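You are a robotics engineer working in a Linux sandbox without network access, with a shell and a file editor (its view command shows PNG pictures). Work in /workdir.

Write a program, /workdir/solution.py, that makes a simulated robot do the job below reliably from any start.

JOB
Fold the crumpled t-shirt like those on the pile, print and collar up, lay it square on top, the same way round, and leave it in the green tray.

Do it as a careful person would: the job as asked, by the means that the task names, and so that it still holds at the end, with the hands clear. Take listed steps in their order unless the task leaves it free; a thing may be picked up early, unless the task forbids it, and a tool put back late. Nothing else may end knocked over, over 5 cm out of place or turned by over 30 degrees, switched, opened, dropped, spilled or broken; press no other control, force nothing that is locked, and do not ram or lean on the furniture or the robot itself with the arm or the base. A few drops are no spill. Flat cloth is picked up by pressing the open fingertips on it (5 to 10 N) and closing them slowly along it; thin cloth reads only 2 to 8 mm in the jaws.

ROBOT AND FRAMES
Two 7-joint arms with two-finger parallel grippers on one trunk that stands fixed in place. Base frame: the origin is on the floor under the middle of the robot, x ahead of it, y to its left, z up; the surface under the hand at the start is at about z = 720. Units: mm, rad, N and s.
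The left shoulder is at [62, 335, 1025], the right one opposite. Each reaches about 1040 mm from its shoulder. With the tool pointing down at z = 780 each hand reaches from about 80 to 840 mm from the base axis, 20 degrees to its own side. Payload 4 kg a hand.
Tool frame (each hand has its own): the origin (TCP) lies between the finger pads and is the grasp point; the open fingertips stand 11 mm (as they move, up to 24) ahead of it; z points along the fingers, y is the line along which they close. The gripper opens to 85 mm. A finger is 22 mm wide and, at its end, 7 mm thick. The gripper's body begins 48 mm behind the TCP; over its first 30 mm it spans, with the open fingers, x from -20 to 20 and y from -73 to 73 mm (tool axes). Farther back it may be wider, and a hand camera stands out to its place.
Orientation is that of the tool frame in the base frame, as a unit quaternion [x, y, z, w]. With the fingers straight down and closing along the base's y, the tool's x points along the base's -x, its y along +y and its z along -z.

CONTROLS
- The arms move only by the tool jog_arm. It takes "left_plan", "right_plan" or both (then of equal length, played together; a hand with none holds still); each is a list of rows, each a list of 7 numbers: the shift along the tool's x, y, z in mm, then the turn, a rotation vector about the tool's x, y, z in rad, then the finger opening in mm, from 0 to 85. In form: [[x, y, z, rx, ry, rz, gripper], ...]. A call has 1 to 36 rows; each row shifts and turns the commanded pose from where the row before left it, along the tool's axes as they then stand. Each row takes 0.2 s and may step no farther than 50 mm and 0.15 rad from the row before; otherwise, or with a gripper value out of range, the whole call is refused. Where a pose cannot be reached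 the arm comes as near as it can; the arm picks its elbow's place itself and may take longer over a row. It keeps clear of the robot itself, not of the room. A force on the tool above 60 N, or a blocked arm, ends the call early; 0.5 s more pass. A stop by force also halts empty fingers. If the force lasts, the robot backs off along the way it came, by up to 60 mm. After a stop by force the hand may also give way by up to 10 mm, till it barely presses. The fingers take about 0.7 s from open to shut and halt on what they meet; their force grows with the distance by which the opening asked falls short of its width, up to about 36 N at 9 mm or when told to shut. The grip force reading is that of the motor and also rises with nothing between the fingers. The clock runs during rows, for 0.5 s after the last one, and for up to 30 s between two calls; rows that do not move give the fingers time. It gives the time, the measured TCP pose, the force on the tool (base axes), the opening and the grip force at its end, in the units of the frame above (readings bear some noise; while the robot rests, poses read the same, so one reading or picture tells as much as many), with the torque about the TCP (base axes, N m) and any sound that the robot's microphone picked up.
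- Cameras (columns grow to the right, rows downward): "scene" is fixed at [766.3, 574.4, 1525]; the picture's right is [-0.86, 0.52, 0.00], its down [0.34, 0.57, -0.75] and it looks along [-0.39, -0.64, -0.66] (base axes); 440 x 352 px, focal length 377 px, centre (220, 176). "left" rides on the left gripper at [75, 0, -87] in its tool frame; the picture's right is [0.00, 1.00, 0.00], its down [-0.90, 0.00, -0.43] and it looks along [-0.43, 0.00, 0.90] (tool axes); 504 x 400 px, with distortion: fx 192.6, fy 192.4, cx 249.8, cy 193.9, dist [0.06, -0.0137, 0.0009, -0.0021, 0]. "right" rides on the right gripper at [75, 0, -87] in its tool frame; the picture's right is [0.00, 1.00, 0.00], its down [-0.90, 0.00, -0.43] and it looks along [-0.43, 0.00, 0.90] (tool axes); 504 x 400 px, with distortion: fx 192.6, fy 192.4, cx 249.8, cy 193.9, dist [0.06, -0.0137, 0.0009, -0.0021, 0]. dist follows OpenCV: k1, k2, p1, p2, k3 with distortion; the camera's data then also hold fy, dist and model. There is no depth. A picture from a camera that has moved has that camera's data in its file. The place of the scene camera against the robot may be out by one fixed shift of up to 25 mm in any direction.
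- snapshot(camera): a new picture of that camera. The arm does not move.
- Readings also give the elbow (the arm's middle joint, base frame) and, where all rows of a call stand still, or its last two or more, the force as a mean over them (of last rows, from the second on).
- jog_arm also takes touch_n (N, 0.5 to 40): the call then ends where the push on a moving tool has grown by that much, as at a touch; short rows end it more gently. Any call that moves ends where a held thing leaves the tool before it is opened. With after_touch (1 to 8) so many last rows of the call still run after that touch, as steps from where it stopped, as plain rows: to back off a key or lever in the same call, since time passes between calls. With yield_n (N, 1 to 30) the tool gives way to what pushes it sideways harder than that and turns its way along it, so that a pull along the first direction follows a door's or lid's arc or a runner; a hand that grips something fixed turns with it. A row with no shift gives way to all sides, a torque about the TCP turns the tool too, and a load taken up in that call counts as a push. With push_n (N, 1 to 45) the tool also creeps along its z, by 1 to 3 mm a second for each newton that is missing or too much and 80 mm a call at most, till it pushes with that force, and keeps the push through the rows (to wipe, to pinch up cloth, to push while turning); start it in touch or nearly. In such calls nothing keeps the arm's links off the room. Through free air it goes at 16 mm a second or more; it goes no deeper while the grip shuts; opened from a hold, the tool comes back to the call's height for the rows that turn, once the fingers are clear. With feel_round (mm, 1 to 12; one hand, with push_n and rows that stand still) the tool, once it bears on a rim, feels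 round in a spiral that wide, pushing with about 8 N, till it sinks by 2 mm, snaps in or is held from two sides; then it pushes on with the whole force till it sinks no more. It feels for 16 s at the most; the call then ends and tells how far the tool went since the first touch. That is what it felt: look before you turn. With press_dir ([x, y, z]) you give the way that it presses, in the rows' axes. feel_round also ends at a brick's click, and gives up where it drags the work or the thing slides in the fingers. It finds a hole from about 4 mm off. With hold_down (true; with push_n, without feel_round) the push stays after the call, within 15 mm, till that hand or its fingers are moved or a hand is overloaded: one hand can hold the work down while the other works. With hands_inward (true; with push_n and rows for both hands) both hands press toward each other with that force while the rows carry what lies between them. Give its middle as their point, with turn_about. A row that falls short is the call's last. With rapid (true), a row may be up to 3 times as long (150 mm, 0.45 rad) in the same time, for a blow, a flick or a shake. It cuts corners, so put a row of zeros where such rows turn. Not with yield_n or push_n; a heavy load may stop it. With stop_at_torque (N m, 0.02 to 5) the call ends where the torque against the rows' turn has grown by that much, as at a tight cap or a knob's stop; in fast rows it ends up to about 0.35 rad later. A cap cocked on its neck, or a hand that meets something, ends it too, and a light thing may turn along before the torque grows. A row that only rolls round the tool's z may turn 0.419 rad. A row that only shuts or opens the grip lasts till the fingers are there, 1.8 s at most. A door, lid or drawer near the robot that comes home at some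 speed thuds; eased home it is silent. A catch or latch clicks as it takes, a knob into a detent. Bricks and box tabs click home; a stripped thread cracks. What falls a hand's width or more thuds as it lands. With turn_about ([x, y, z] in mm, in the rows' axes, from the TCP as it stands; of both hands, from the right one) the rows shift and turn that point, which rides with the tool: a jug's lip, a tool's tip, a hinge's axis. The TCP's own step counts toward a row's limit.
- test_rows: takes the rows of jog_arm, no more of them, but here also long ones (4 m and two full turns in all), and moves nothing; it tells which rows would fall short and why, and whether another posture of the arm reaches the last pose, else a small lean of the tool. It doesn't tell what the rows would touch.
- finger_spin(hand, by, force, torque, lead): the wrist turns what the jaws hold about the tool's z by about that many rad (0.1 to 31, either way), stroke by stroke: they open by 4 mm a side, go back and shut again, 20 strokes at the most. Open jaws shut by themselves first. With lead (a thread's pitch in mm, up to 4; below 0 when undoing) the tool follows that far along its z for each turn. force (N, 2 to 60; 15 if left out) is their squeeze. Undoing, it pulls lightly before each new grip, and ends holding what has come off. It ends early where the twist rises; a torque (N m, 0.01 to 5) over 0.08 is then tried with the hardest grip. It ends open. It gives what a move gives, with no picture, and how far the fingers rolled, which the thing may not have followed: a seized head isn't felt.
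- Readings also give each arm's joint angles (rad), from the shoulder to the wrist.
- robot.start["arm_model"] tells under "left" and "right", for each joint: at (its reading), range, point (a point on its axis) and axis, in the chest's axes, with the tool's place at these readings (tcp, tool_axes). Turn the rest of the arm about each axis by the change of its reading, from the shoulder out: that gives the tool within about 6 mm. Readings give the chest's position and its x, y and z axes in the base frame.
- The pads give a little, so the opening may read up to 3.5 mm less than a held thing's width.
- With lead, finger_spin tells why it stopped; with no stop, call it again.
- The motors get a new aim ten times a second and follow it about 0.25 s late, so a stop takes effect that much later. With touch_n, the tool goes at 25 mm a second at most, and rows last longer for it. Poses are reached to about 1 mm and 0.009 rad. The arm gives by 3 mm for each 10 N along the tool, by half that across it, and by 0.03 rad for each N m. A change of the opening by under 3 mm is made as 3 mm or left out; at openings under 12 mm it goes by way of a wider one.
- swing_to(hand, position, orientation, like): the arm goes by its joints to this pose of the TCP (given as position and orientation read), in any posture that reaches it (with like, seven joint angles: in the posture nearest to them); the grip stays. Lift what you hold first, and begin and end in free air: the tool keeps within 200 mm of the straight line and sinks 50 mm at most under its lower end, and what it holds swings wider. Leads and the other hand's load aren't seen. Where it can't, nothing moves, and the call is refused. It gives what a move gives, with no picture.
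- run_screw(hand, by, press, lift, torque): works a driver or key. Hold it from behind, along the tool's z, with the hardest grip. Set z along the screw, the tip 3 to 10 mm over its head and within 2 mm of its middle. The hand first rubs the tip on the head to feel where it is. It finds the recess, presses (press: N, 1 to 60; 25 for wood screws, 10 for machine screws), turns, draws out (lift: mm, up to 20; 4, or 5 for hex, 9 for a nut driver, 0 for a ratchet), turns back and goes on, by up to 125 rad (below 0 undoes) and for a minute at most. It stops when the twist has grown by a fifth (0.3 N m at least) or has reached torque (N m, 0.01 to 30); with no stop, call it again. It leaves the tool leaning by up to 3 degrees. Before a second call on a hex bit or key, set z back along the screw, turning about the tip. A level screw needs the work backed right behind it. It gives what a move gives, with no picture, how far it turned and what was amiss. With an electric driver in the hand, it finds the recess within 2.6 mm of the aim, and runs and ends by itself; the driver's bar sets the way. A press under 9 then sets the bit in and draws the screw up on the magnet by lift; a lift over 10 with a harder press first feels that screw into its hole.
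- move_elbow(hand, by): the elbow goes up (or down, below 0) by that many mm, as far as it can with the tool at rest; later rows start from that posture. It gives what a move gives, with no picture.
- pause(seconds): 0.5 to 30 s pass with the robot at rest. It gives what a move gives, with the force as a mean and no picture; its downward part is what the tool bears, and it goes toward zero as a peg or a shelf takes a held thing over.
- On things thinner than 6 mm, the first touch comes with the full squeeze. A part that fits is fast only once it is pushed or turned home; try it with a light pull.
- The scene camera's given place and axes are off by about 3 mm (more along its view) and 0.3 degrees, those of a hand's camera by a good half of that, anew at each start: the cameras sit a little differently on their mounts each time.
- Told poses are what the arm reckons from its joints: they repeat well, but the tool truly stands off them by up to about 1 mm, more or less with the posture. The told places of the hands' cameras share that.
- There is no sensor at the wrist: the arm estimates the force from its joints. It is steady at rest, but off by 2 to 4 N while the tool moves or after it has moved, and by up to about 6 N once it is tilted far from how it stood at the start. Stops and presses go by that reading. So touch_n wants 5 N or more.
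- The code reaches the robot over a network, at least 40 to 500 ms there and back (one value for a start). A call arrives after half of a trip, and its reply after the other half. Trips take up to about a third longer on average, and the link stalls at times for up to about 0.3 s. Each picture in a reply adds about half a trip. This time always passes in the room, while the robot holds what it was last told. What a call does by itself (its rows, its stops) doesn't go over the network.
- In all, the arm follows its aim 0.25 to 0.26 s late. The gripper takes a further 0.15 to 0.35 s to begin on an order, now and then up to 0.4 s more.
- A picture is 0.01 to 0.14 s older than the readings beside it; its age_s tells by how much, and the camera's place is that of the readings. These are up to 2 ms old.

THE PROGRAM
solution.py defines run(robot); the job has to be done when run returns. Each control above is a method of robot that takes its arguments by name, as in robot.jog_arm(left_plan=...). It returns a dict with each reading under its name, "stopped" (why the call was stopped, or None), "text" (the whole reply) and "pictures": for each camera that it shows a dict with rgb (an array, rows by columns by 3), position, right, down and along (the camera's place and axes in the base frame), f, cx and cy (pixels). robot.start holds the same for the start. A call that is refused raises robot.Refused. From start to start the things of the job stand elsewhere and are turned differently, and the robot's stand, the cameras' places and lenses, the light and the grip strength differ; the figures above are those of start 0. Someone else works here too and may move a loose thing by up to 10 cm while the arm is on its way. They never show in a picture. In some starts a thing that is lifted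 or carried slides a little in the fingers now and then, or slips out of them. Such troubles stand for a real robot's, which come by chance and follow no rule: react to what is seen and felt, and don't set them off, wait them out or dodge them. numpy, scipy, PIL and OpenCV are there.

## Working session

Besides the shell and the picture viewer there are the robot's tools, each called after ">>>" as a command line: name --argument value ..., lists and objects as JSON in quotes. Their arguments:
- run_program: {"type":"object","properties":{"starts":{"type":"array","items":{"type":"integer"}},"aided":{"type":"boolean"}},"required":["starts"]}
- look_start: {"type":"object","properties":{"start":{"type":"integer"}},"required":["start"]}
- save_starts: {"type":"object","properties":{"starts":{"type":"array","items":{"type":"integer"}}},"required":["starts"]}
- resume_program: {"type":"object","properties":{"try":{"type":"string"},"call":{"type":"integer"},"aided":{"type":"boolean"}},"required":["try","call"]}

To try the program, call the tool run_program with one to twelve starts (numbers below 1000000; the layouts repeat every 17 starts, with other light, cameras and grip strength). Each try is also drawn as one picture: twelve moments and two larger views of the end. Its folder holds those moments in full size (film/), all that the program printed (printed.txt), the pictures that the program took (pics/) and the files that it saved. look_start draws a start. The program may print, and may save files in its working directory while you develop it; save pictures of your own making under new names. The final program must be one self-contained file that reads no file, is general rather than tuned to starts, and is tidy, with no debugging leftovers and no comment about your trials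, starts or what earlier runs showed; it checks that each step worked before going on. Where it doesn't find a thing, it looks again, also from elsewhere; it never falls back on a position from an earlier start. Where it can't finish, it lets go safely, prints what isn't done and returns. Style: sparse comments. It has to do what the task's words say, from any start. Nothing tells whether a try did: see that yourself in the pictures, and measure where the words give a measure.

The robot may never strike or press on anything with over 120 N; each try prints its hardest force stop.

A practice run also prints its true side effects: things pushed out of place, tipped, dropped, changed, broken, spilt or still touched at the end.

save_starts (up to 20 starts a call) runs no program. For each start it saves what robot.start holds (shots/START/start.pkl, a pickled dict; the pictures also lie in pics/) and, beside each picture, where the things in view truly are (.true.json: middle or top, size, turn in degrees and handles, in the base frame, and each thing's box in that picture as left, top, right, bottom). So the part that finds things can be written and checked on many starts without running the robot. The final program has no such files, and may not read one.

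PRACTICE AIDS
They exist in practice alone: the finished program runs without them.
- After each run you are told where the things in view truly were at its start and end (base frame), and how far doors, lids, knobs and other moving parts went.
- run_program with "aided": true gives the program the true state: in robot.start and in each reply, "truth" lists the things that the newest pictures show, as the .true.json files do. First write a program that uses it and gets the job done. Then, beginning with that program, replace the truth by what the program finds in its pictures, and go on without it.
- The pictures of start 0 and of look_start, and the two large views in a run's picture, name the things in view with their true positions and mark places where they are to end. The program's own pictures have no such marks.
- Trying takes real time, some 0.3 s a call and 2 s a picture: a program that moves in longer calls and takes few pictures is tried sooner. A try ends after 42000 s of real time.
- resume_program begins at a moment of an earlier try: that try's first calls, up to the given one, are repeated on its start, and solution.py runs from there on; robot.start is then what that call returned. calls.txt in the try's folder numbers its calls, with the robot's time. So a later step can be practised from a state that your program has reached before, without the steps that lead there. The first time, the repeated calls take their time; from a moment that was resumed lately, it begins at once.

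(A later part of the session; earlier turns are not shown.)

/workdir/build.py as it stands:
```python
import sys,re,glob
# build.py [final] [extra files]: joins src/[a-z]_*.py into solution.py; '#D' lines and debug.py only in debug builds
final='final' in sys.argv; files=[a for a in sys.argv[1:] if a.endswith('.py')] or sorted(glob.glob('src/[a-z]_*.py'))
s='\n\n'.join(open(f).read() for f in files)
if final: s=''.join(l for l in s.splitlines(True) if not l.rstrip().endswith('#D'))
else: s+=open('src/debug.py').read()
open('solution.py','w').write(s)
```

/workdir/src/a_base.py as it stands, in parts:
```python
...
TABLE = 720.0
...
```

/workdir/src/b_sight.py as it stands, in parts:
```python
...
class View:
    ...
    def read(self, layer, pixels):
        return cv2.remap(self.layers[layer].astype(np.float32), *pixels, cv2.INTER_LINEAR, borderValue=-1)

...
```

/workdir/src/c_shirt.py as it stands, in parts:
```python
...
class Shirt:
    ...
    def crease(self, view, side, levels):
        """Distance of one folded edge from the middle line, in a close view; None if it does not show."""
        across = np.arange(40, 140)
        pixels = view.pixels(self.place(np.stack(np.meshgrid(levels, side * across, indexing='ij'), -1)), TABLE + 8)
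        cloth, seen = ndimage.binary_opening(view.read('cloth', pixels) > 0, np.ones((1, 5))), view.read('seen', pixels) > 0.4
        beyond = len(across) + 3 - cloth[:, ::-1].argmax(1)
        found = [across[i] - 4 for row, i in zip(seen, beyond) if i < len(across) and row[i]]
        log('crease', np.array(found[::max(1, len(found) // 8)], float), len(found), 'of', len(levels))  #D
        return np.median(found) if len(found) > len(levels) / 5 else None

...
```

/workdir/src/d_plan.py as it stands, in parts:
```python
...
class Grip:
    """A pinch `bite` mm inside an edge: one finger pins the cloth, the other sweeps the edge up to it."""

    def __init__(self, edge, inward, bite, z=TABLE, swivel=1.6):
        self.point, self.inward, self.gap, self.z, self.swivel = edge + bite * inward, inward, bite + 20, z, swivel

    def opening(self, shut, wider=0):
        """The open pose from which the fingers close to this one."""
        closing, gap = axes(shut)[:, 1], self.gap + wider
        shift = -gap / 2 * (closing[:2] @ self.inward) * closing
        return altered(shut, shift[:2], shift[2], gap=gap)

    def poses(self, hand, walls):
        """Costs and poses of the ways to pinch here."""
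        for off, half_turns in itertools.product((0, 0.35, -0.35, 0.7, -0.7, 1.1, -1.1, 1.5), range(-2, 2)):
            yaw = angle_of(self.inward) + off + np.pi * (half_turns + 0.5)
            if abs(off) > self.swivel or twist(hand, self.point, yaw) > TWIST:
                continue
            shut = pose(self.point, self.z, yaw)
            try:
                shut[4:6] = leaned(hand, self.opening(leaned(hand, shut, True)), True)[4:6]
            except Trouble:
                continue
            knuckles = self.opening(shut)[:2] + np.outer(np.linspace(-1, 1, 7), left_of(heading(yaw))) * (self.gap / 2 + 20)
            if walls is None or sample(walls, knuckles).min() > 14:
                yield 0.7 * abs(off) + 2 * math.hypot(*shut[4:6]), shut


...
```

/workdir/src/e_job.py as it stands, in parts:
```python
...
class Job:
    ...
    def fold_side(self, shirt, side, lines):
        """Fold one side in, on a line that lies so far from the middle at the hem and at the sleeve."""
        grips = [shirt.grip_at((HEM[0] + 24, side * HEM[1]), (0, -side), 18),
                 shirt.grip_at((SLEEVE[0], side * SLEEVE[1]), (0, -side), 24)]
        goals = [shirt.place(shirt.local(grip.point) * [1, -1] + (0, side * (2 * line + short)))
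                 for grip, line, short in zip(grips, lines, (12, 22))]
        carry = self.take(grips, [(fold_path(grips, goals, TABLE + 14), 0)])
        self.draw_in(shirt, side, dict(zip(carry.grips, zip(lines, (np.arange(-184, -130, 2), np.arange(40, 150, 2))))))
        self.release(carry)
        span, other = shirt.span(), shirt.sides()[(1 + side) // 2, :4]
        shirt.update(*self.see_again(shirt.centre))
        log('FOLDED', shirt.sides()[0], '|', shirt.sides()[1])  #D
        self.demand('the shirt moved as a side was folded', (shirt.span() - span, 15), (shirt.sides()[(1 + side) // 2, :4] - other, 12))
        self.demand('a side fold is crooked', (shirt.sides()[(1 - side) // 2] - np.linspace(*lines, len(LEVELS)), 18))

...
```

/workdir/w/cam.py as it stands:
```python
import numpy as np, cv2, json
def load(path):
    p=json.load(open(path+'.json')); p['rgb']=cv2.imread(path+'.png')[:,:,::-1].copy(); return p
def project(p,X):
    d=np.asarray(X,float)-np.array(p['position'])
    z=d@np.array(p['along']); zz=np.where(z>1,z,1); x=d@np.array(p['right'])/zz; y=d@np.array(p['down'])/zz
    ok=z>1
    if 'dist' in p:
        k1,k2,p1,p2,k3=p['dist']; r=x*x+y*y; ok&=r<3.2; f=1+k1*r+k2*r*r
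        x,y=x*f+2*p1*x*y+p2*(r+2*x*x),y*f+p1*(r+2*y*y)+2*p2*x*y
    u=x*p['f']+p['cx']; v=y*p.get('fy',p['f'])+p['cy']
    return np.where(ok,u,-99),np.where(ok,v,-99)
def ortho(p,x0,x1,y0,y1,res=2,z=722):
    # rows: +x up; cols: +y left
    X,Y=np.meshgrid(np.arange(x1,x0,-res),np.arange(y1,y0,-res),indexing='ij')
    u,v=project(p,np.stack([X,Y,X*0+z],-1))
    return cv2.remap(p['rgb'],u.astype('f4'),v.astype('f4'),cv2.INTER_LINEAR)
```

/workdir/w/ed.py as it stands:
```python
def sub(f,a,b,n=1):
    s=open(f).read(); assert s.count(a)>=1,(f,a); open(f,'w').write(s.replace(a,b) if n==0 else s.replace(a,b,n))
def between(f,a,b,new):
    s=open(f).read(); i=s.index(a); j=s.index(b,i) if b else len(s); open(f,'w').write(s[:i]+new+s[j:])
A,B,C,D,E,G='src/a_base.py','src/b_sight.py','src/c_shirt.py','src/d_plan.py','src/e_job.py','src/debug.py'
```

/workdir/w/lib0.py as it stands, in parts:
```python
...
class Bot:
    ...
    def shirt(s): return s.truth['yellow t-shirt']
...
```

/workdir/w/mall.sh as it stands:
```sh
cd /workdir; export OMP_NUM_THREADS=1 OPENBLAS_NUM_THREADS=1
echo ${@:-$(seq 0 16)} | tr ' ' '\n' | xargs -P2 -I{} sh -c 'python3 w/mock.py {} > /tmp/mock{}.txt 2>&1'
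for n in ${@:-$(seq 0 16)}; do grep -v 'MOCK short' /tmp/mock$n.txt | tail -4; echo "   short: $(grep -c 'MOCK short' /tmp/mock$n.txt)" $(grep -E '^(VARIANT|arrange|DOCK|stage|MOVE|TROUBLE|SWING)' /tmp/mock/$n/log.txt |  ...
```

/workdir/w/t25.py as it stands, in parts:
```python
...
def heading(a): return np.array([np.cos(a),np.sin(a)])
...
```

```bash
cd /workdir; python3 build.py; rm -rf /tmp/variants; time LAX=2.5 bash w/mall.sh 0 2; grep -E 'DRAW|crease|FOLDED' /tmp/mock/0/log.txt | head -30
```

```text
layout 0 sim 207 real 36 cloth in pile frame [-85. -95.] [ 78. 110.] gap 65 basket off [ 0. -0.] [ 0. -0.] MB 239
   short: 0 VARIANT {'fail': None},arrange 68 24,stage 70 200 460 0.00 -1.57 tray 0.00 0.00,tip,ends,shoulders,hem,DOCK 400 -200 -0.80,
Not done: the shirt is not folded neatly on the pile; no print shows on the folded shirt.
layout 2 sim 191 real 34 cloth in pile frame [-87. -95.] [ 90. 110.] gap 113 basket off [-0. -0.] [ 1. -0.] MB 211
   short: 0 VARIANT {'fail': None},arrange 122 26,stage 210 350 484 -108 -1.75 tray 0.00 0.00,tip,ends,shoulders,DOCK 400 -340 -0.80,TROUBLE no print shows on the folded shirt,
crease 78 78 77 77 77 77 6 of 27
crease 52 52 70 70 70 70 70 70 70 70 47 of 55
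DRAW left 86 77.0 -10 right 86 70.0 -10
FOLDED 77 75 75 73 75 73 75 73 73 | 139 143 141 141 141 182 216 206 153
crease 85 85 85 85 84 84 84 83 8 of 27
crease 67 67 67 67 67 67 67 66 66 44 of 55
DRAW left 86 84.5 -2 right 79 67.0 -10
FOLDED 77 75 75 73 75 73 75 73 73 | 85 71 71 71 71 71 71 69 69
real	0m35.991s
user	1m9.236s
sys	0m0.815s
```

```bash
cd /workdir; python3 - <<'EOF'
exec(open('w/ed.py').read())
sub(D,'''    """A pinch `bite` mm inside an edge: one finger pins the cloth, the other sweeps the edge up to it."""

    def __init__(self, edge, inward, bite, z=TABLE, swivel=1.6):
        self.point, self.inward, self.gap, self.z, self.swivel = edge + bite * inward, inward, bite + 20, z, swivel
''','''    """A pinch `bite` mm inside an edge: one finger pins the cloth, the other sweeps the edge up to it.

    The fingers may close up to `swivel` askew; the camera should be on the side toward `watch`."""

    def __init__(self, edge, inward, bite, z=TABLE, swivel=1.6, watch=(0, 0)):
        self.point, self.inward, self.gap = edge + bite * inward, inward, bite + 20
        self.z, self.swivel, self.watch = z, swivel, watch
''')
sub(D,"yield 0.7 * abs(off) + 2 * math.hypot(*shut[4:6]), shut","yield 0.7 * abs(off) + 2 * math.hypot(*shut[4:6]) - 0.4 * heading(yaw) @ self.watch, shut")
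sub(E,"(0, -side), 18),","(0, -side), 18, watch=shirt.way),")
sub(E,"np.arange(-184, -130, 2)","np.arange(-184, -60, 2)")
sub(C,"if len(found) > len(levels) / 5 else","if len(found) > 5 else")
EOF
python3 build.py; rm -rf /tmp/variants; time LAX=2.5 bash w/mall.sh 2 9; grep -E 'DRAW|crease|FOLDED|^carry' /tmp/mock/{2,9}/log.txt | cut -c1-150; grep -n "bar\|blue" w/mock.py
```

```text
Not done: the shirt is not folded neatly on the pile; no print shows on the folded shirt.
layout 2 sim 191 real 32 cloth in pile frame [-87. -95.] [ 90. 110.] gap 113 basket off [-0. -0.] [ 1. -0.] MB 212
   short: 0 VARIANT {'fail': None},arrange 122 26,stage 210 350 484 -108 -1.75 tray 0.00 0.00,tip,ends,shoulders,DOCK 400 -340 -0.80,TROUBLE no print shows on the folded shirt,
layout 9 sim 373 real 64 cloth in pile frame [ -99. -101.] [ 79. 114.] gap 103 basket off [0. 0.] [-0.  0.] MB 239
   short: 0 VARIANT {'fail': None},arrange 111 75,stage 140 260 556 36 -1.57 tray 0.00 0.00,tip,shoulders,hem,hem,tip,shoulders,tip,ends,tip,tip,ends,hem,ends,shoulders,DOCK 460 -180 0.40,
/tmp/mock/2/log.txt:carry ['left'] 0.82 567 249 724 -1.46 0.00 0.00 0.00 470 -400 1040 0.00 0.00 0.00 85
/tmp/mock/2/log.txt:carry ['right', 'left'] 0.10 553 53 720 -0.44 0.00 0.00 0.00 452 -306 720 -0.09 0.00 0.00 0.00
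/tmp/mock/2/log.txt:carry ['right', 'left'] 0.46 398 -128 720 -1.37 0.00 0.00 0.00 526 -310 720 -0.55 0.00 0.00 0.00
/tmp/mock/2/log.txt:carry ['left', 'right'] -0.14 634 21 720 -1.75 0.00 0.00 0.00 657 -242 720 -1.75 0.00 0.00 0.00
/tmp/mock/2/log.txt:crease 72 72 72 72 72 72 73 73 73 51 of 62
/tmp/mock/2/log.txt:crease 51 52 70 70 70 70 70 70 70 49 of 55
/tmp/mock/2/log.txt:DRAW left 86 72.0 -10 right 86 70.0 -10
/tmp/mock/2/log.txt:FOLDED 75 73 74 74 75 73 73 74 73 | 140 142 141 143 142 184 214 207 155
/tmp/mock/2/log.txt:carry ['left', 'right'] 0.12 391 63 720 -1.75 0.00 0.00 0.00 277 -173 720 -1.75 -0.02 -0.09 0.00
/tmp/mock/2/log.txt:crease 85 70 70 70 70 70 70 71 71 50 of 62
/tmp/mock/2/log.txt:crease 67 67 67 67 67 67 67 67 67 43 of 55
/tmp/mock/2/log.txt:DRAW left 86 70.0 -10 right 79 67.0 -10
/tmp/mock/2/log.txt:FOLDED 75 73 74 74 75 73 73 74 73 | 82 78 71 71 72 71 71 70 70
/tmp/mock/2/log.txt:carry ['right', 'left'] -0.28 402 -276 720 -3.31 0.06 -0.01 0.00 506 -294 720 -0.17 0.00 0.00 0.00
/tmp/mock/2/log.txt:carry ['left', 'right'] 1.10 543 -87 720 -0.17 0.00 0.00 0.00 433 -69 720 -0.17 0.00 0.00 0.00
/tmp/mock/2/log.txt:carry ['left', 'right'] 0.93 543 -87 720 -0.17 0.00 0.00 0.00 433 -69 720 -0.17 0.00 0.00 0.00
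/tmp/mock/2/log.txt:carry ['left', 'right'] 1.14 543 -87 720 -0.17 0.00 0.00 0.00 433 -69 720 -0.17 0.00 0.00 0.00
/tmp/mock/2/log.txt:carry ['left', 'right'] 2.93 543 -87 720 -3.31 0.00 0.00 0.00 433 -69 720 -0.17 0.00 0.00 0.00
/tmp/mock/2/log.txt:carry ['right', 'left'] -0.06 433 -69 720 -3.31 0.00 0.00 0.00 543 -87 720 -0.17 0.00 0.00 0.00
/tmp/mock/2/log.txt:carry ['left', 'right'] 3.20 543 -87 720 -3.31 0.00 0.00 0.00 433 -69 720 -0.17 0.00 0.00 0.00
/tmp/mock/2/log.txt:carry ['right', 'left'] -0.00 433 -69 720 -3.31 0.00 0.00 0.00 543 -87 720 -0.17 0.00 0.00 0.00
/tmp/mock/2/log.txt:carry ['left', 'right'] 1.26 542 -86 720 -0.18 0.00 0.00 0.00 434 -66 720 -0.18 0.00 0.00 0.00
/tmp/mock/9/log.txt:carry ['left'] 0.92 596 437 724 0.47 0.00 0.00 0.00 470 -400 1040 0.00 0.00 0.00 85
/tmp/mock/9/log.txt:carry ['right', 'left'] 0.94 541 142 720 -2.14 0.00 0.00 0.00 497 -81 720 -1.32 0.00 0.00 0.00
/tmp/mock/9/log.txt:carry ['right', 'left'] 2.72 681 -90 720 -2.80 0.34 0.12 0.00 429 -110 720 -0.59 0.00 0.00 0.00
/tmp/mock/9/log.txt:carry ['left', 'right'] 0.51 687 212 720 -0.62 0.00 0.00 0.00 425 186 720 0.66 0.00 0.00 0.00
/tmp/mock/9/log.txt:carry ['left'] 0.84 704 81 720 0.95 0.02 0.02 0.00 470 -400 1040 0.00 0.00 0.00 85
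/tmp/mock/9/log.txt:carry ['left', 'right'] 0.79 584 78 720 1.77 0.00 0.00 0.00 552 -144 720 0.95 0.00 0.00 0.00
/tmp/mock/9/log.txt:carry ['left'] 0.92 727 -19 720 -0.88 0.12 -0.14 0.00 470 -400 1040 0.00 0.00 0.00 85
/tmp/mock/9/log.txt:carry ['right', 'left'] 0.11 567 226 720 -0.20 0.00 0.00 0.00 535 -130 720 0.21 0.00 0.00 0.00
/tmp/mock/9/log.txt:carry ['left'] 0.47 583 -107 720 -0.85 0.00 0.00 0.00 470 -400 1040 0.00 0.00 0.00 85
/tmp/mock/9/log.txt:carry ['left'] 0.40 516 199 720 0.38 0.00 0.00 0.00 470 -400 1040 0.00 0.00 0.00 85
/tmp/mock/9/log.txt:carry ['right', 'left'] 0.10 555 180 720 -0.46 0.00 0.00 0.00 566 -150 720 -0.21 0.00 0.00 0.00
/tmp/mock/9/log.txt:carry ['left', 'right'] 1.36 525 48 720 1.70 0.00 0.00 0.00 695 -136 720 2.64 0.00 0.00 0.00
/tmp/mock/9/log.txt:carry ['right', 'left'] 0.40 439 214 720 0.62 0.00 0.00 0.00 703 -17 720 0.49 0.03 0.01 0.00
/tmp/mock/9/log.txt:carry ['right', 'left'] 1.50 643 181 720 -2.70 0.00 0.00 0.00 498 21 720 -1.53 0.00 0.00 0.00
/tmp/mock/9/log.txt:carry ['left', 'right'] 0.85 676 191 720 -1.56 0.00 0.00 0.00 751 -61 720 -1.91 0.09 0.25 0.00
/tmp/mock/9/log.txt:crease 86 75 72 72 72 72 72 72 72 54 of 62
/tmp/mock/9/log.txt:crease 55 54 52 69 69 69 69 69 69 69 37 of 55
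/tmp/mock/9/log.txt:DRAW left 85 72.0 -10 right 85 69.0 -10
/tmp/mock/9/log.txt:FOLDED 84 73 73 74 74 73 73 72 74 | 142 141 141 142 142 184 214 204 154
/tmp/mock/9/log.txt:carry ['left', 'right'] -0.15 430 186 720 -1.56 0.00 0.00 0.00 363 -68 720 -1.56 0.00 0.00 0.00
/tmp/mock/9/log.txt:crease 82 75 71 70 70 70 70 71 70 54 of 62
/tmp/mock/9/log.txt:crease 67 67 67 67 67 68 68 67 67 43 of 55
/tmp/mock/9/log.txt:DRAW left 85 70.5 -10 right 78 67.0 -10
/tmp/mock/9/log.txt:FOLDED 84 73 73 74 74 73 73 72 73 | 82 76 71 72 70 71 71 70 70
/tmp/mock/9/log.txt:carry ['right', 'left'] -0.12 504 -143 720 -2.78 0.00 0.00 0.00 609 -142 720 0.02 0.00 0.00 0.00
/tmp/mock/9/log.txt:carry ['right', 'left'] 0.85 502 63 720 0.08 0.00 0.00 0.00 617 72 720 0.08 0.00 0.00 0.00
/tmp/mock/9/log.txt:carry ['right', 'left'] 0.79 502 63 720 0.08 0.00 0.00 0.00 617 72 720 0.08 0.00 0.00 0.00
/tmp/mock/9/log.txt:carry ['right', 'left'] 1.30 502 63 720 0.08 0.00 0.00 0.00 617 72 720 0.08 0.00 0.00 0.00
/tmp/mock/9/log.txt:carry ['right', 'left'] 0.76 502 63 720 0.08 0.00 0.00 0.00 617 72 720 0.08 0.00 0.00 0.00
/tmp/mock/9/log.txt:carry ['right', 'left'] 3.28 502 63 720 0.08 0.00 0.00 0.00 617 72 720 3.22 0.00 0.00 0.00
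/tmp/mock/9/log.txt:carry ['right', 'left'] 0.69 502 63 720 0.08 0.00 0.00 0.00 617 72 720 0.08 0.00 0.00 0.00
/tmp/mock/9/log.txt:carry ['right', 'left'] 3.42 502 63 720 0.08 0.00 0.00 0.00 617 72 720 3.22 0.00 0.00 0.00
/tmp/mock/9/log.txt:carry ['right', 'left'] 0.80 502 64 720 0.06 0.00 0.00 0.00 617 71 720 0.06 0.00 0.00 0.00
real	1m4.194s
user	1m35.758s
sys	0m1.026s
```

```bash
cd /workdir; cat w/mock.py | cut -c1-220 | head -90; tail -12 /tmp/mock/2/log.txt | cut -c1-200
```

```text
# rough cloth + render mock: python3 w/mock.py LAYOUT...   (log and pictures in /tmp/mock/LAYOUT)
import sys,os,pickle,runpy,shutil,time,traceback; sys.path.insert(0,'/workdir/w')
import cv2, mock0, sv
from kin import *
from cam import project
from scipy.spatial import Delaunay
import scipy.sparse as sp
HALF=np.array([(-192,141),(29,143),(29,176),(86,222),(138,158),(160,119),(194,48),(183,0)],float); PAT=np.vstack([HALF*[1,-1],HALF[-2::-1]])
NEAR=[200,200,200,200,200,250,300,300,250,300,300,200,200,400,200,300,250]; LEFT=[700,900,400,1000,800,650,800,600,750,600,800,1000,600,700,800,600,650]
def rot(a): return np.array([[np.cos(a),np.sin(a)],[-np.sin(a),np.cos(a)]])
def rect(c,s,a): return c+np.array([[1,1],[1,-1],[-1,-1],[-1,1]])*np.array(s)/2@rot(a)
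class Robot(mock0.Robot):
    def __init__(s,n):
        super().__init__(n); T=sv.truth(n+17); s.n=n; s.k=0; g=lambda k:[np.array(T[k]['centre'][:2]),T[k]['size'][:2],np.radians(T[k]['yaw'])]
        s.B,s.G,s.P=g('washing basket'),g('green tray'),g('folded yellow t-shirt1'); s.B0=(s.B[0].copy(),s.B[2]); s.G0=s.G[0].copy(); s.left=LEFT[n]
        pts=[a+(b-a)*t for a,b in zip(PAT,np.roll(PAT,-1,0)) for t in np.arange(0,1,1/np.ceil(np.linalg.norm(b-a)/20))]
        ins=lambda p:cv2.pointPolygonTest(PAT.astype('f4'),(float(p[0]),float(p[1])),True)
        pts+=[p for p in [(x+10*(j%2),y) for j,y in enumerate(np.arange(-216,220,18)) for x in np.arange(-200,200,20)] if ins(p)>11]
        s.U=np.array(pts,float); s.T=np.array([t for t in Delaunay(s.U).simplices if ins(s.U[t].mean(0))>1]); N=len(s.U)
        D=np.linalg.norm(s.U[:,None]-s.U,axis=2); s.D=D; i,j=np.nonzero(np.triu((D>0)&(D<43))); s.i,s.j,s.L=i,j,D[i,j]; s.kk=np.where(s.L<27,1,.012)
        s.M=sp.csr_matrix((np.r_[np.ones(len(i)),-np.ones(len(i))],(np.r_[i,j],np.r_[np.arange(len(i)),np.arange(len(i))])),shape=(N,len(i)))
        s.X=np.c_[s.B[0]+(s.U*[.33,.42])@rot(s.B[2]),724+np.random.rand(N)*20]; s.V=s.X*0; s.land=np.zeros(N); s.held={}; s.bh=None; s.clock=0; s.cmd={'left':85,'right':85}
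    def tip(s,h): p,R,_,_=s.K[h].fk(s.q[h]); return p+24*R[:,2],R
    def floor(s,X): return np.where((np.abs((X[:,:2]-s.P[0])@rot(s.P[2]).T)<[135,160]).all(1),765,721.)
    def step(s,goal,n=10):
        start={h:s.X[s.held[h]].copy() for h in s.held}
        for k in range(n):
            s.clock+=1; X0=s.X; X=X0+s.V*.8; X[:,2]-=1.6; F=s.floor(X0)
            for it in range(20):
                d=X[s.j]-X[s.i]; l=np.linalg.norm(d,axis=1)+1e-6; X=X+.25*(s.M@(d*((l-s.L)/l*np.where(l>s.L,np.maximum(s.kk,.25),s.kk))[:,None]))
                for h,I in s.held.items():
                    a=start[h]+(goal[h]-start[h])*(k+1)/n; X[I]=a
                    v=X-a[0]; r=np.linalg.norm(v,axis=1)+1e-6; X-=v*(np.clip(r-s.D[I[0]]*1.02,0,None)/r)[:,None]
                on=X[:,2]<F; X[on,2]=F[on]; m=(X-X0)[on,:2]; r=np.linalg.norm(m,axis=1,keepdims=True)+1e-9; X[on,:2]-=m*np.minimum(1,.08/r)
            s.land[X[:,2]>F+8]=s.clock; s.V=X-X0; s.X=X
    def jog_arm(s,left_plan=None,right_plan=None,rapid=False,**kw):
        P={h:p for h,p in (('left',left_plan),('right',right_plan)) if p}; n=len(left_plan or right_plan); assert all(len(p)==n<=36 for p in P.values()); t=s.t
        for k in range(n):
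            mock0.Robot.jog_arm(s,**{h+'_plan':[p[k]] for h,p in P.items()},rapid=rapid)
            for h,p in P.items():
                tip,R=s.tip(h); g=p[k][6]
                if g==0 and s.cmd[h]>0:
                    for O in (s.B,s.G):
                        loc=np.abs((tip[:2]-O[0])@rot(O[2]).T)-np.array(O[1])/2
                        if abs(loc.max())<10 and tip[2]<770: s.bh=((O[0]-tip[:2])@rot(np.arctan2(R[1,1],R[0,1])).T,O[2]-np.arctan2(R[1,1],R[0,1]),O,h)
                    if not s.bh and tip[2]<800:
                        r=np.linalg.norm(s.X[:,:2]-tip[:2],axis=1); I=np.argsort(r)[:max(2,(r<15).sum())]
                        if r.min()<18: s.held[h]=I; s.off=getattr(s,'off',{}); s.off[h]=(s.X[I]-tip)*[1,1,0]@R
                if g>0:
                    if h in s.held:
                        if len(s.held)==2 and s.high>1000: s.snap=[s.U[I].mean(0) for I in s.held.values()]
                        del s.held[h]; s.settle=8
                    if s.bh and h==s.bh[3]: s.bh=None
                s.cmd[h]=g
                if s.bh and h==s.bh[3]:
                    a=np.arctan2(R[1,1],R[0,1]); c=tip[:2]+s.bh[0]@rot(a); O=s.bh[2]
                    da=a+s.bh[1]-O[2]
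                    if np.linalg.norm(s.X[:,:2].mean(0)-O[0])<100: s.X[:,:2]=c+(s.X[:,:2]-O[0])@rot(da)
                    if O is s.G: s.P[0]=c+(s.P[0]-O[0])@rot(da); s.P[2]+=da
                    O[0],O[2]=c,a+s.bh[1]
            if s.held or getattr(s,'settle',0)>0:
                s.settle=getattr(s,'settle',0)-1; s.step({h:s.tip(h)[0]+s.off[h]@s.tip(h)[1].T for h in s.held})
            s.high=max(getattr(s,'high',0),s.X[:,2].max()) if s.held else getattr(s,'high',0)*(len(s.held)>0)
            gp=min(np.linalg.norm(a-b) for a in s.chain('left') for b in s.chain('right'))
            s.gp=min(getattr(s,'gp',999),gp)
        s.t=t+.2*n+.7; return s.reply()
    def chain(s,h):
        p,R,P,_=s.K[h].fk(s.q[h]); J=[P[1],P[3],P[5],p-110*R[:,2]]; return [a+(b-a)*t for a,b in zip(J,J[1:]) for t in np.linspace(0,1,6)]
    def reply(s):
        L=super().reply()
        for h in s.K: L[h+'_width']=s.cmd[h] or (3 if h in s.held or s.bh else 0)
        return L
    def snapshot(s,camera):
        s.t+=.3; s.k+=1
        if getattr(s,'snap',None):
            a,b=s.snap; s.snap=None
            if abs(a[0]-b[0])<40 and abs(a[0])>120:
                Y=s.X[:,:2]-s.X[:,:2].mean(0); U=s.U-s.U.mean(0); u,_,vt=np.linalg.svd(U.T@Y); s.X=np.c_[U@(u@vt)+s.X[:,:2].mean(0),np.full(len(U),721.)]; s.V*=0
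        if camera=='scene': return {'pictures':{'scene':None}}
        p,R,_,_=s.K[camera].fk(s.q[camera]); c=dict(s.start['pictures'][camera]); c.update(position=p+R@[75,0,-87],right=R[:,1],down=R@[-.902,0,-.431],along=R@[-.431,0,.902]); im=np.zeros((400,504,3),'u1'); im[:]=(150,75
        def poly(Q,z,col,sub=1):
            Q=np.asarray(Q,float)
            if sub>1: Q=np.array([a+(b-a)*t for a,b in zip(Q,np.roll(Q,-1,0)) for t in np.arange(sub)/sub])
            u,v=project(c,Q if z is None else np.c_[Q,np.full(len(Q),z)])
            if (u!=-99).all(): cv2.fillPoly(im,[(np.c_[u,v]*16).astype('i4')],col,cv2.LINE_8,4)
        for x in range(NEAR[s.n],1200,100):
            for y in np.arange(s.left,-1300,-100): poly(rect(np.array([x+50,y-50]),(101,101),0),720,(170,113,68))
        for o,col,top in ((s.B,(60,110,190),765),(s.G,(50,115,55),780)):
            for z in np.linspace(720,top,8): poly(rect(*o),z,col,6)
        pr=lambda c_,sz,col:poly(rect(s.P[0]+np.array(c_)@rot(s.P[2]),sz,s.P[2]),764,col,3)
  joints 0.69 0.88 0.07 1.46 -0.07 0.81 -0.26 | -0.47 0.29 -0.41 1.49 0.12 1.39 0.06 |
 . t186.4 dt1.3 r0 n3 l[496 -5.70 863 -0.33 l0.00 e0 F0,0,0 w30.0 g0 el9] r[470 -400 1040 0.00 l0.00 e1 F0,0,0 w85.0 g0 el37] 
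  joints 0.70 0.70 0.08 1.36 -0.06 1.08 -0.28 | -0.47 0.29 -0.41 1.49 0.12 1.39 0.06 |
 . t188.1 dt1.7 r0 n5 l[470 400 1040 0.00 l0.00 e1 F0,0,0 w85.0 g0 el22] r[433 -154 940 0.58 l0.20 e1 F0,0,0 w85.0 g0 el55] 
  joints 0.05 0.26 0.30 1.51 -0.08 1.39 0.25 | -0.11 0.26 -0.64 1.93 0.19 0.81 -0.04 |
  pic 55 right
 . t189.3 dt1.2 r0 n1 l[470 400 1040 0.00 l0.00 e1 F0,0,0 w85.0 g0 el22] r[379 -70 940 0.58 l0.20 e1 F0,0,0 w85.0 g0 el57] 
  joints 0.05 0.26 0.30 1.51 -0.08 1.39 0.25 | 0.16 0.26 -0.66 1.93 0.28 0.83 -0.38 |
  pic 56 right
slid basket -0.26 -0.09 -0.00
 . t191.1 dt1.8 r0 n4 l[470 400 1040 0.00 l0.00 e1 F0,0,0 w85.0 g0 el22] r[470 -400 1040 0.00 l0.00 e1 F0,0,0 w85.0 g0 el37] 
  joints 0.05 0.26 0.30 1.51 -0.08 1.39 0.25 | -0.47 0.29 -0.40 1.49 0.11 1.39 0.06 |
```

```bash
cd /workdir; sed -n '90,110p' w/mock.py | cut -c1-260; grep -n -B3 -A1 "TROUBLE" /tmp/mock/2/log.txt | cut -c1-150; ls /tmp/mock/2 | tail -12
```

```text
        pr=lambda c_,sz,col:poly(rect(s.P[0]+np.array(c_)@rot(s.P[2]),sz,s.P[2]),764,col,3)
        pr((0,0),(172,188),(205,172,65)); pr((0,10),(48,14),(80,80,120)); pr((0,-45),(50,8),(165,145,85)); pr((0,-65),(70,8),(165,145,85))
        X,T=s.X,s.T; nz=np.cross(X[T[:,1]]-X[T[:,0]],X[T[:,2]]-X[T[:,0]])[:,2]
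        for k in np.argsort(s.land[T].mean(1)):
            a,b=s.U[T[k]].mean(0); col=(205,172,65)
            if nz[k]>0 and abs(b)<24 and 96<a<116: col=(80,80,120)
            if nz[k]>0 and abs(b)<34 and 25<a<60: col=(175,150,80)
            poly(X[T[k]]+[0,0,2],None,col)
        F=np.array([(0,400),(0,335),(50,288),(110,275),(172,222),(182,250),(155,305),(165,350),(200,325),(250,325),(250,400)]); cv2.fillPoly(im,[F],(20,15,15)); cv2.fillPoly(im,[F*[-1,1]+[498,0]],(20,15,15))
        c['rgb']=im; cv2.imwrite('%03d_%s.png'%(s.k,camera),im[:,:,::-1]); return {'stopped':None,'text':'','pictures':{camera:c}}
if __name__=='__main__':
    for n in sys.argv[1:]:
        d='/tmp/mock/'+n; shutil.rmtree(d,True); os.makedirs(d); os.chdir(d); np.random.seed(int(n)); r=Robot(int(n)); t=time.time()
        def relief(views,spots):
            d=np.linalg.norm(spots[:,:,None]-r.X[:,:2],axis=3).min(2); return np.where(d<18,788.,764.)
        g={'__name__':'sol'}; exec(compile(open('/workdir/solution.py').read(),'solution.py','exec'),g); g['relief']=relief; g['PATIENCE']=int(os.environ.get('PAT',400))
        if os.environ.get('LAX'):
            class J(g['Job']):
                leeway=property(lambda s:float(os.environ['LAX']),lambda s,v:None)
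            g['Job']=J
        try: g['run'](r)
277-  joints -0.05 0.26 0.17 1.51 -0.04 1.38 0.22 | 0.23 -0.01 0.06 2.19 0.05 0.77 -0.21 |
278-  pic 47 right
279-  pic 48 scene
280:TROUBLE no print shows on the folded shirt
281- . t159.1 dt1.5 r0 n1 l[470 400 1040 0.00 l0.00 e1 F0,0,0 w85.0 g0 el11] r[376 -289 940 -0.01 l0.20 e1 F0,0,0 w85.0 g0 el2] 
044_right.png
046_right.png
047_right.png
049_right.png
050_right.png
051_right.png
052_right.png
053_left.png
054_left.png
055_right.png
056_right.png
log.txt
```

```bash
cd /workdir; python3 build.py; rm -rf /tmp/variants; mkdir -p old/v6; cp -r src solution.py old/v6/
```

```text
(no output)
```

>>> run_program --starts '[121,122,125,126,127,128,129,131,132,133,134,135]' --aided true

```text
start 121: the program ran to its end; ended at 307 s after 185 calls; force stops 0; side effects: none; picture: runs/013_start121/film.png
truly, at the start (base frame, mm): yellow t-shirt middle [433.0, -100.0, 755.0], its own corners (two of the hem, then the upper outer ends) [[425.0, -200.0, 729.0], [465.0, -117.0, 725.0], [522.0, -56.0, 730.0], [334.0, -104.0, 725.0]], the middle of its top edge [432.0, -1.0, 730.0], 23% lying open; washing basket middle [427.0, -98.0, 742.0], turned -109.0 degrees
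truly, at the end (base frame, mm): shirt tray top [674.0, -708.0, 724.0], turned 42.0 degrees; yellow t-shirt middle [693.0, -719.0, 778.0], its own corners (two of the hem, then the upper outer ends) [[603.0, -661.0, 775.0], [657.0, -622.0, 774.0], [713.0, -669.0, 773.0], [702.0, -724.0, 781.0]], the middle of its top edge [621.0, -663.0, 774.0], 29% lying open

start 122: the program ran to its end; ended at 506 s after 311 calls; force stops 0; side effects: none; picture: runs/013_start122/film.png
truly, at the start (base frame, mm): shirt tray top [613.0, 201.0, 724.0], turned 155.0 degrees; yellow t-shirt middle [404.0, 549.0, 755.0], its own corners (two of the hem, then the upper outer ends) [[431.0, 452.0, 729.0], [440.0, 544.0, 725.0], [473.0, 621.0, 730.0], [312.0, 512.0, 725.0]], the middle of its top edge [369.0, 642.0, 730.0], 22% lying open; washing basket middle [397.0, 549.0, 742.0], turned -89.0 degrees; folded yellow t-shirt middle [620.0, 205.0, 754.0], turned 156.0 degrees; folded yellow t-shirt middle [611.0, 207.0, 734.0], turned 154.0 degrees; green tray middle [613.0, 201.0, 750.0], turned 155.0 degrees
truly, at the end (base frame, mm): yellow t-shirt middle [468.0, -118.0, 735.0], its own corners (two of the hem, then the upper outer ends) [[531.0, -214.0, 732.0], [447.0, -224.0, 739.0], [432.0, -108.0, 732.0], [496.0, -105.0, 725.0]], the middle of its top edge [433.0, -163.0, 755.0], 28% lying open; washing basket middle [398.0, 553.0, 742.0], turned -90.0 degrees; folded yellow t-shirt middle [621.0, 204.0, 754.0], turned 156.0 degrees; folded yellow t-shirt middle [612.0, 205.0, 734.0], turned 154.0 degrees; green tray middle [615.0, 199.0, 750.0], turned 155.0 degrees
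Not done: the shirt is not folded neatly on the pile; the shirt slipped from the fingers.

start 125: the program ran to its end; ended at 379 s after 242 calls; force stops 0; side effects: none; picture: runs/013_start125/film.png
truly, at the start (base frame, mm): shirt tray top [703.0, -355.0, 724.0], turned -67.0 degrees; yellow t-shirt middle [520.0, 386.0, 755.0], its own corners (two of the hem, then the upper outer ends) [[504.0, 287.0, 729.0], [551.0, 366.0, 725.0], [613.0, 422.0, 730.0], [421.0, 390.0, 725.0]], the middle of its top edge [528.0, 485.0, 730.0], 23% lying open; washing basket middle [514.0, 388.0, 742.0], turned -114.0 degrees; folded yellow t-shirt middle [695.0, -354.0, 754.0], turned -66.0 degrees; folded yellow t-shirt middle [702.0, -354.0, 734.0], turned -68.0 degrees; green tray middle [703.0, -355.0, 750.0], turned -67.0 degrees
truly, at the end (base frame, mm): yellow t-shirt middle [684.0, -366.0, 777.0], its own corners (two of the hem, then the upper outer ends) [[771.0, -279.0, 776.0], [794.0, -351.0, 779.0], [678.0, -390.0, 777.0], [636.0, -367.0, 776.0]], the middle of its top edge [760.0, -326.0, 770.0], 30% lying open; washing basket middle [515.0, 389.0, 742.0], turned -114.0 degrees; folded yellow t-shirt middle [696.0, -353.0, 754.0], turned -66.0 degrees; folded yellow t-shirt middle [703.0, -353.0, 734.0], turned -68.0 degrees; green tray middle [703.0, -355.0, 750.0], turned -67.0 degrees

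start 126: the program ran to its end; ended at 486 s after 258 calls; force stops 0; side effects: none; picture: runs/013_start126/film.png
truly, at the start (base frame, mm): shirt tray top [750.0, -343.0, 724.0], turned 56.0 degrees; yellow t-shirt middle [562.0, 127.0, 755.0], its own corners (two of the hem, then the upper outer ends) [[594.0, 31.0, 729.0], [598.0, 124.0, 725.0], [627.0, 202.0, 730.0], [473.0, 85.0, 725.0]], the middle of its top edge [523.0, 218.0, 730.0], 23% lying open; washing basket middle [556.0, 126.0, 742.0], turned -86.0 degrees; folded yellow t-shirt middle [753.0, -350.0, 754.0], turned 57.0 degrees; folded yellow t-shirt middle [757.0, -345.0, 734.0], turned 55.0 degrees; green tray middle [750.0, -343.0, 750.0], turned 56.0 degrees
truly, at the end (base frame, mm): yellow t-shirt middle [762.0, -346.0, 779.0], its own corners (two of the hem, then the upper outer ends) [[663.0, -336.0, 773.0], [702.0, -265.0, 774.0], [791.0, -301.0, 782.0], [763.0, -361.0, 769.0]], the middle of its top edge [687.0, -293.0, 772.0], 28% lying open; folded yellow t-shirt middle [756.0, -350.0, 754.0], turned 57.0 degrees; washing basket middle [555.0, 127.0, 742.0], turned -86.0 degrees; green tray middle [751.0, -342.0, 750.0], turned 56.0 degrees; folded yellow t-shirt middle [760.0, -345.0, 734.0], turned 55.0 degrees

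start 127: the program ran to its end; ended at 290 s after 198 calls; force stops 0; side effects: none; picture: runs/013_start127/film.png
truly, at the start (base frame, mm): shirt tray top [553.0, -288.0, 724.0], turned -66.0 degrees; yellow t-shirt middle [440.0, 339.0, 755.0], its own corners (two of the hem, then the upper outer ends) [[472.0, 244.0, 729.0], [476.0, 336.0, 725.0], [504.0, 415.0, 730.0], [350.0, 297.0, 725.0]], the middle of its top edge [400.0, 430.0, 730.0], 23% lying open; folded yellow t-shirt middle [545.0, -287.0, 754.0], turned -64.0 degrees; folded yellow t-shirt middle [552.0, -288.0, 734.0], turned -67.0 degrees; green tray middle [553.0, -288.0, 750.0], turned -66.0 degrees; washing basket middle [433.0, 338.0, 742.0], turned -86.0 degrees
truly, at the end (base frame, mm): yellow t-shirt middle [544.0, -293.0, 776.0], its own corners (two of the hem, then the upper outer ends) [[607.0, -208.0, 774.0], [647.0, -303.0, 781.0], [565.0, -334.0, 773.0], [529.0, -268.0, 773.0]], the middle of its top edge [623.0, -248.0, 772.0], 30% lying open; folded yellow t-shirt middle [545.0, -287.0, 754.0], turned -64.0 degrees; washing basket middle [433.0, 337.0, 742.0], turned -86.0 degrees; folded yellow t-shirt middle [552.0, -287.0, 734.0], turned -67.0 degrees; green tray middle [553.0, -287.0, 750.0], turned -65.0 degrees

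start 128: the program ran to its end; ended at 576 s after 281 calls; force stops 0; side effects: none; picture: runs/013_start128/film.png
truly, at the start (base frame, mm): shirt tray top [575.0, -421.0, 724.0], turned -108.0 degrees; yellow t-shirt middle [536.0, 170.0, 755.0], its own corners (two of the hem, then the upper outer ends) [[515.0, 71.0, 729.0], [565.0, 149.0, 725.0], [630.0, 202.0, 730.0], [437.0, 178.0, 725.0]], the middle of its top edge [547.0, 269.0, 730.0], 23% lying open; folded yellow t-shirt middle [570.0, -415.0, 754.0], turned -107.0 degrees; folded yellow t-shirt middle [571.0, -424.0, 734.0], turned -110.0 degrees; green tray middle [575.0, -421.0, 750.0], turned -108.0 degrees; washing basket middle [529.0, 173.0, 742.0], turned -116.0 degrees
truly, at the end (base frame, mm): yellow t-shirt middle [568.0, -417.0, 778.0], its own corners (two of the hem, then the upper outer ends) [[672.0, -401.0, 779.0], [642.0, -466.0, 775.0], [578.0, -456.0, 773.0], [582.0, -416.0, 770.0]], the middle of its top edge [661.0, -427.0, 771.0], 27% lying open; folded yellow t-shirt middle [570.0, -414.0, 754.0], turned -107.0 degrees; folded yellow t-shirt middle [571.0, -423.0, 734.0], turned -109.0 degrees; green tray middle [579.0, -422.0, 750.0], turned -108.0 degrees; washing basket middle [531.0, 172.0, 742.0], turned -116.0 degrees

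start 129: the program ran to its end; ended at 343 s after 208 calls; force stops 0; side effects: none; picture: runs/013_start129/film.png
truly, at the start (base frame, mm): shirt tray top [546.0, -276.0, 724.0], turned -81.0 degrees; yellow t-shirt middle [508.0, 373.0, 755.0], its own corners (two of the hem, then the upper outer ends) [[554.0, 283.0, 729.0], [545.0, 376.0, 725.0], [562.0, 457.0, 730.0], [426.0, 318.0, 725.0]], the middle of its top edge [456.0, 458.0, 730.0], 23% lying open; folded yellow t-shirt middle [539.0, -273.0, 754.0], turned -79.0 degrees; folded yellow t-shirt middle [546.0, -275.0, 734.0], turned -82.0 degrees; green tray middle [546.0, -276.0, 750.0], turned -81.0 degrees; washing basket middle [502.0, 372.0, 742.0], turned -78.0 degrees
truly, at the end (base frame, mm): yellow t-shirt middle [534.0, -285.0, 779.0], its own corners (two of the hem, then the upper outer ends) [[627.0, -218.0, 778.0], [640.0, -304.0, 775.0], [549.0, -328.0, 774.0], [516.0, -290.0, 781.0]], the middle of its top edge [617.0, -254.0, 771.0], 28% lying open; washing basket middle [503.0, 370.0, 742.0], turned -78.0 degrees; folded yellow t-shirt middle [547.0, -279.0, 734.0], turned -81.0 degrees; green tray middle [547.0, -279.0, 750.0], turned -80.0 degrees

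start 131: the program ran to its end; ended at 288 s after 181 calls; force stops 0; side effects: none; picture: runs/013_start131/film.png
truly, at the start (base frame, mm): shirt tray top [635.0, -622.0, 724.0], turned 148.0 degrees; yellow t-shirt middle [394.0, 139.0, 755.0], its own corners (two of the hem, then the upper outer ends) [[414.0, 40.0, 729.0], [430.0, 131.0, 725.0], [468.0, 206.0, 730.0], [300.0, 107.0, 725.0]], the middle of its top edge [366.0, 234.0, 730.0], 23% lying open; folded yellow t-shirt middle [642.0, -619.0, 754.0], turned 149.0 degrees; washing basket middle [388.0, 139.0, 742.0], turned -93.0 degrees; folded yellow t-shirt middle [636.0, -615.0, 734.0], turned 146.0 degrees; green tray middle [635.0, -622.0, 750.0], turned 148.0 degrees
truly, at the end (base frame, mm): yellow t-shirt middle [643.0, -602.0, 778.0], its own corners (two of the hem, then the upper outer ends) [[640.0, -706.0, 780.0], [558.0, -660.0, 774.0], [606.0, -588.0, 772.0], [636.0, -582.0, 771.0]], the middle of its top edge [607.0, -687.0, 775.0], 29% lying open; folded yellow t-shirt middle [646.0, -616.0, 754.0], turned 149.0 degrees; folded yellow t-shirt middle [640.0, -612.0, 734.0], turned 147.0 degrees; washing basket middle [387.0, 142.0, 742.0], turned -93.0 degrees; green tray middle [639.0, -619.0, 750.0], turned 148.0 degrees

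start 132: the program ran to its end; ended at 524 s after 289 calls; force stops 0; side effects: none; picture: runs/013_start132/film.png
truly, at the start (base frame, mm): shirt tray top [661.0, -395.0, 724.0], turned -67.0 degrees; yellow t-shirt middle [656.0, 257.0, 755.0], its own corners (two of the hem, then the upper outer ends) [[638.0, 157.0, 729.0], [686.0, 237.0, 725.0], [749.0, 291.0, 730.0], [557.0, 263.0, 725.0]], the middle of its top edge [665.0, 355.0, 730.0], 22% lying open; washing basket middle [650.0, 259.0, 742.0], turned -115.0 degrees; folded yellow t-shirt middle [654.0, -393.0, 754.0], turned -66.0 degrees; folded yellow t-shirt middle [661.0, -394.0, 734.0], turned -69.0 degrees; green tray middle [661.0, -395.0, 750.0], turned -67.0 degrees
truly, at the end (base frame, mm): yellow t-shirt middle [657.0, -412.0, 777.0], its own corners (two of the hem, then the upper outer ends) [[725.0, -318.0, 778.0], [763.0, -405.0, 775.0], [690.0, -466.0, 773.0], [660.0, -428.0, 776.0]], the middle of its top edge [730.0, -372.0, 770.0], 30% lying open; folded yellow t-shirt middle [655.0, -397.0, 754.0], turned -67.0 degrees; folded yellow t-shirt middle [662.0, -396.0, 734.0], turned -70.0 degrees; green tray middle [664.0, -396.0, 750.0], turned -67.0 degrees; washing basket middle [649.0, 261.0, 742.0], turned -115.0 degrees
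Not done: the shirt is not folded neatly on the pile; the shirt does not lie neatly on the pile.

start 133: the program ran to its end; ended at 252 s after 167 calls; force stops 0; side effects: none; picture: runs/013_start133/film.png
truly, at the start (base frame, mm): shirt tray top [555.0, -369.0, 724.0], turned 10.0 degrees; yellow t-shirt middle [454.0, 343.0, 755.0], its own corners (two of the hem, then the upper outer ends) [[463.0, 242.0, 729.0], [489.0, 331.0, 725.0], [535.0, 401.0, 730.0], [357.0, 322.0, 725.0]], the middle of its top edge [436.0, 440.0, 730.0], 23% lying open; folded yellow t-shirt middle [552.0, -376.0, 754.0], turned 11.0 degrees; folded yellow t-shirt middle [554.0, -369.0, 734.0], turned 8.0 degrees; green tray middle [555.0, -369.0, 750.0], turned 10.0 degrees; washing basket middle [447.0, 343.0, 742.0], turned -99.0 degrees
truly, at the end (base frame, mm): yellow t-shirt middle [558.0, -380.0, 777.0], its own corners (two of the hem, then the upper outer ends) [[481.0, -293.0, 773.0], [580.0, -276.0, 774.0], [522.0, -364.0, 785.0], [531.0, -384.0, 769.0]], the middle of its top edge [540.0, -296.0, 770.0], 30% lying open; folded yellow t-shirt middle [555.0, -377.0, 754.0], turned 11.0 degrees; washing basket middle [449.0, 348.0, 742.0], turned -99.0 degrees; folded yellow t-shirt middle [556.0, -369.0, 734.0], turned 9.0 degrees; green tray middle [557.0, -369.0, 750.0], turned 10.0 degrees

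start 134: the program ran to its end; ended at 315 s after 199 calls; force stops 0; side effects: none; picture: runs/013_start134/film.png
truly, at the start (base frame, mm): yellow t-shirt middle [525.0, 125.0, 755.0], its own corners (two of the hem, then the upper outer ends) [[513.0, 24.0, 729.0], [557.0, 106.0, 725.0], [616.0, 165.0, 730.0], [426.0, 124.0, 725.0]], the middle of its top edge [528.0, 224.0, 730.0], 23% lying open; washing basket middle [519.0, 127.0, 742.0], turned -111.0 degrees; folded yellow t-shirt middle [663.0, -748.0, 754.0], turned 101.0 degrees; folded yellow t-shirt middle [656.0, -746.0, 734.0], turned 98.0 degrees; green tray middle [656.0, -745.0, 750.0], turned 99.0 degrees
truly, at the end (base frame, mm): yellow t-shirt middle [680.0, -739.0, 777.0], its own corners (two of the hem, then the upper outer ends) [[596.0, -791.0, 774.0], [586.0, -726.0, 778.0], [673.0, -716.0, 770.0], [682.0, -762.0, 772.0]], the middle of its top edge [593.0, -755.0, 779.0], 29% lying open; washing basket middle [520.0, 129.0, 742.0], turned -111.0 degrees

start 135: the program ran to its end; ended at 456 s after 224 calls; force stops 0; side effects: none; picture: runs/013_start135/film.png
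truly, at the start (base frame, mm): shirt tray top [616.0, -455.0, 724.0], turned -22.0 degrees; yellow t-shirt middle [500.0, 209.0, 755.0], its own corners (two of the hem, then the upper outer ends) [[527.0, 112.0, 729.0], [536.0, 204.0, 725.0], [569.0, 281.0, 730.0], [408.0, 171.0, 725.0]], the middle of its top edge [465.0, 302.0, 730.0], 23% lying open; washing basket middle [493.0, 208.0, 742.0], turned -89.0 degrees; folded yellow t-shirt middle [610.0, -460.0, 754.0], turned -21.0 degrees; folded yellow t-shirt middle [618.0, -461.0, 734.0], turned -23.0 degrees; green tray middle [616.0, -455.0, 750.0], turned -22.0 degrees
truly, at the end (base frame, mm): shirt tray top [615.0, -460.0, 724.0], turned -22.0 degrees; yellow t-shirt middle [504.0, -33.0, 728.0], its own corners (two of the hem, then the upper outer ends) [[386.0, 95.0, 728.0], [638.0, 106.0, 737.0], [659.0, -85.0, 724.0], [349.0, -90.0, 721.0]], the middle of its top edge [507.0, -186.0, 722.0], 72% lying open; folded yellow t-shirt middle [609.0, -465.0, 754.0], turned -21.0 degrees; folded yellow t-shirt middle [618.0, -465.0, 734.0], turned -23.0 degrees; green tray middle [615.0, -460.0, 750.0], turned -22.0 degrees; washing basket middle [494.0, 209.0, 742.0], turned -89.0 degrees
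Not done: the shirt is not folded neatly on the pile; the shirt does not come to lie flat.
```

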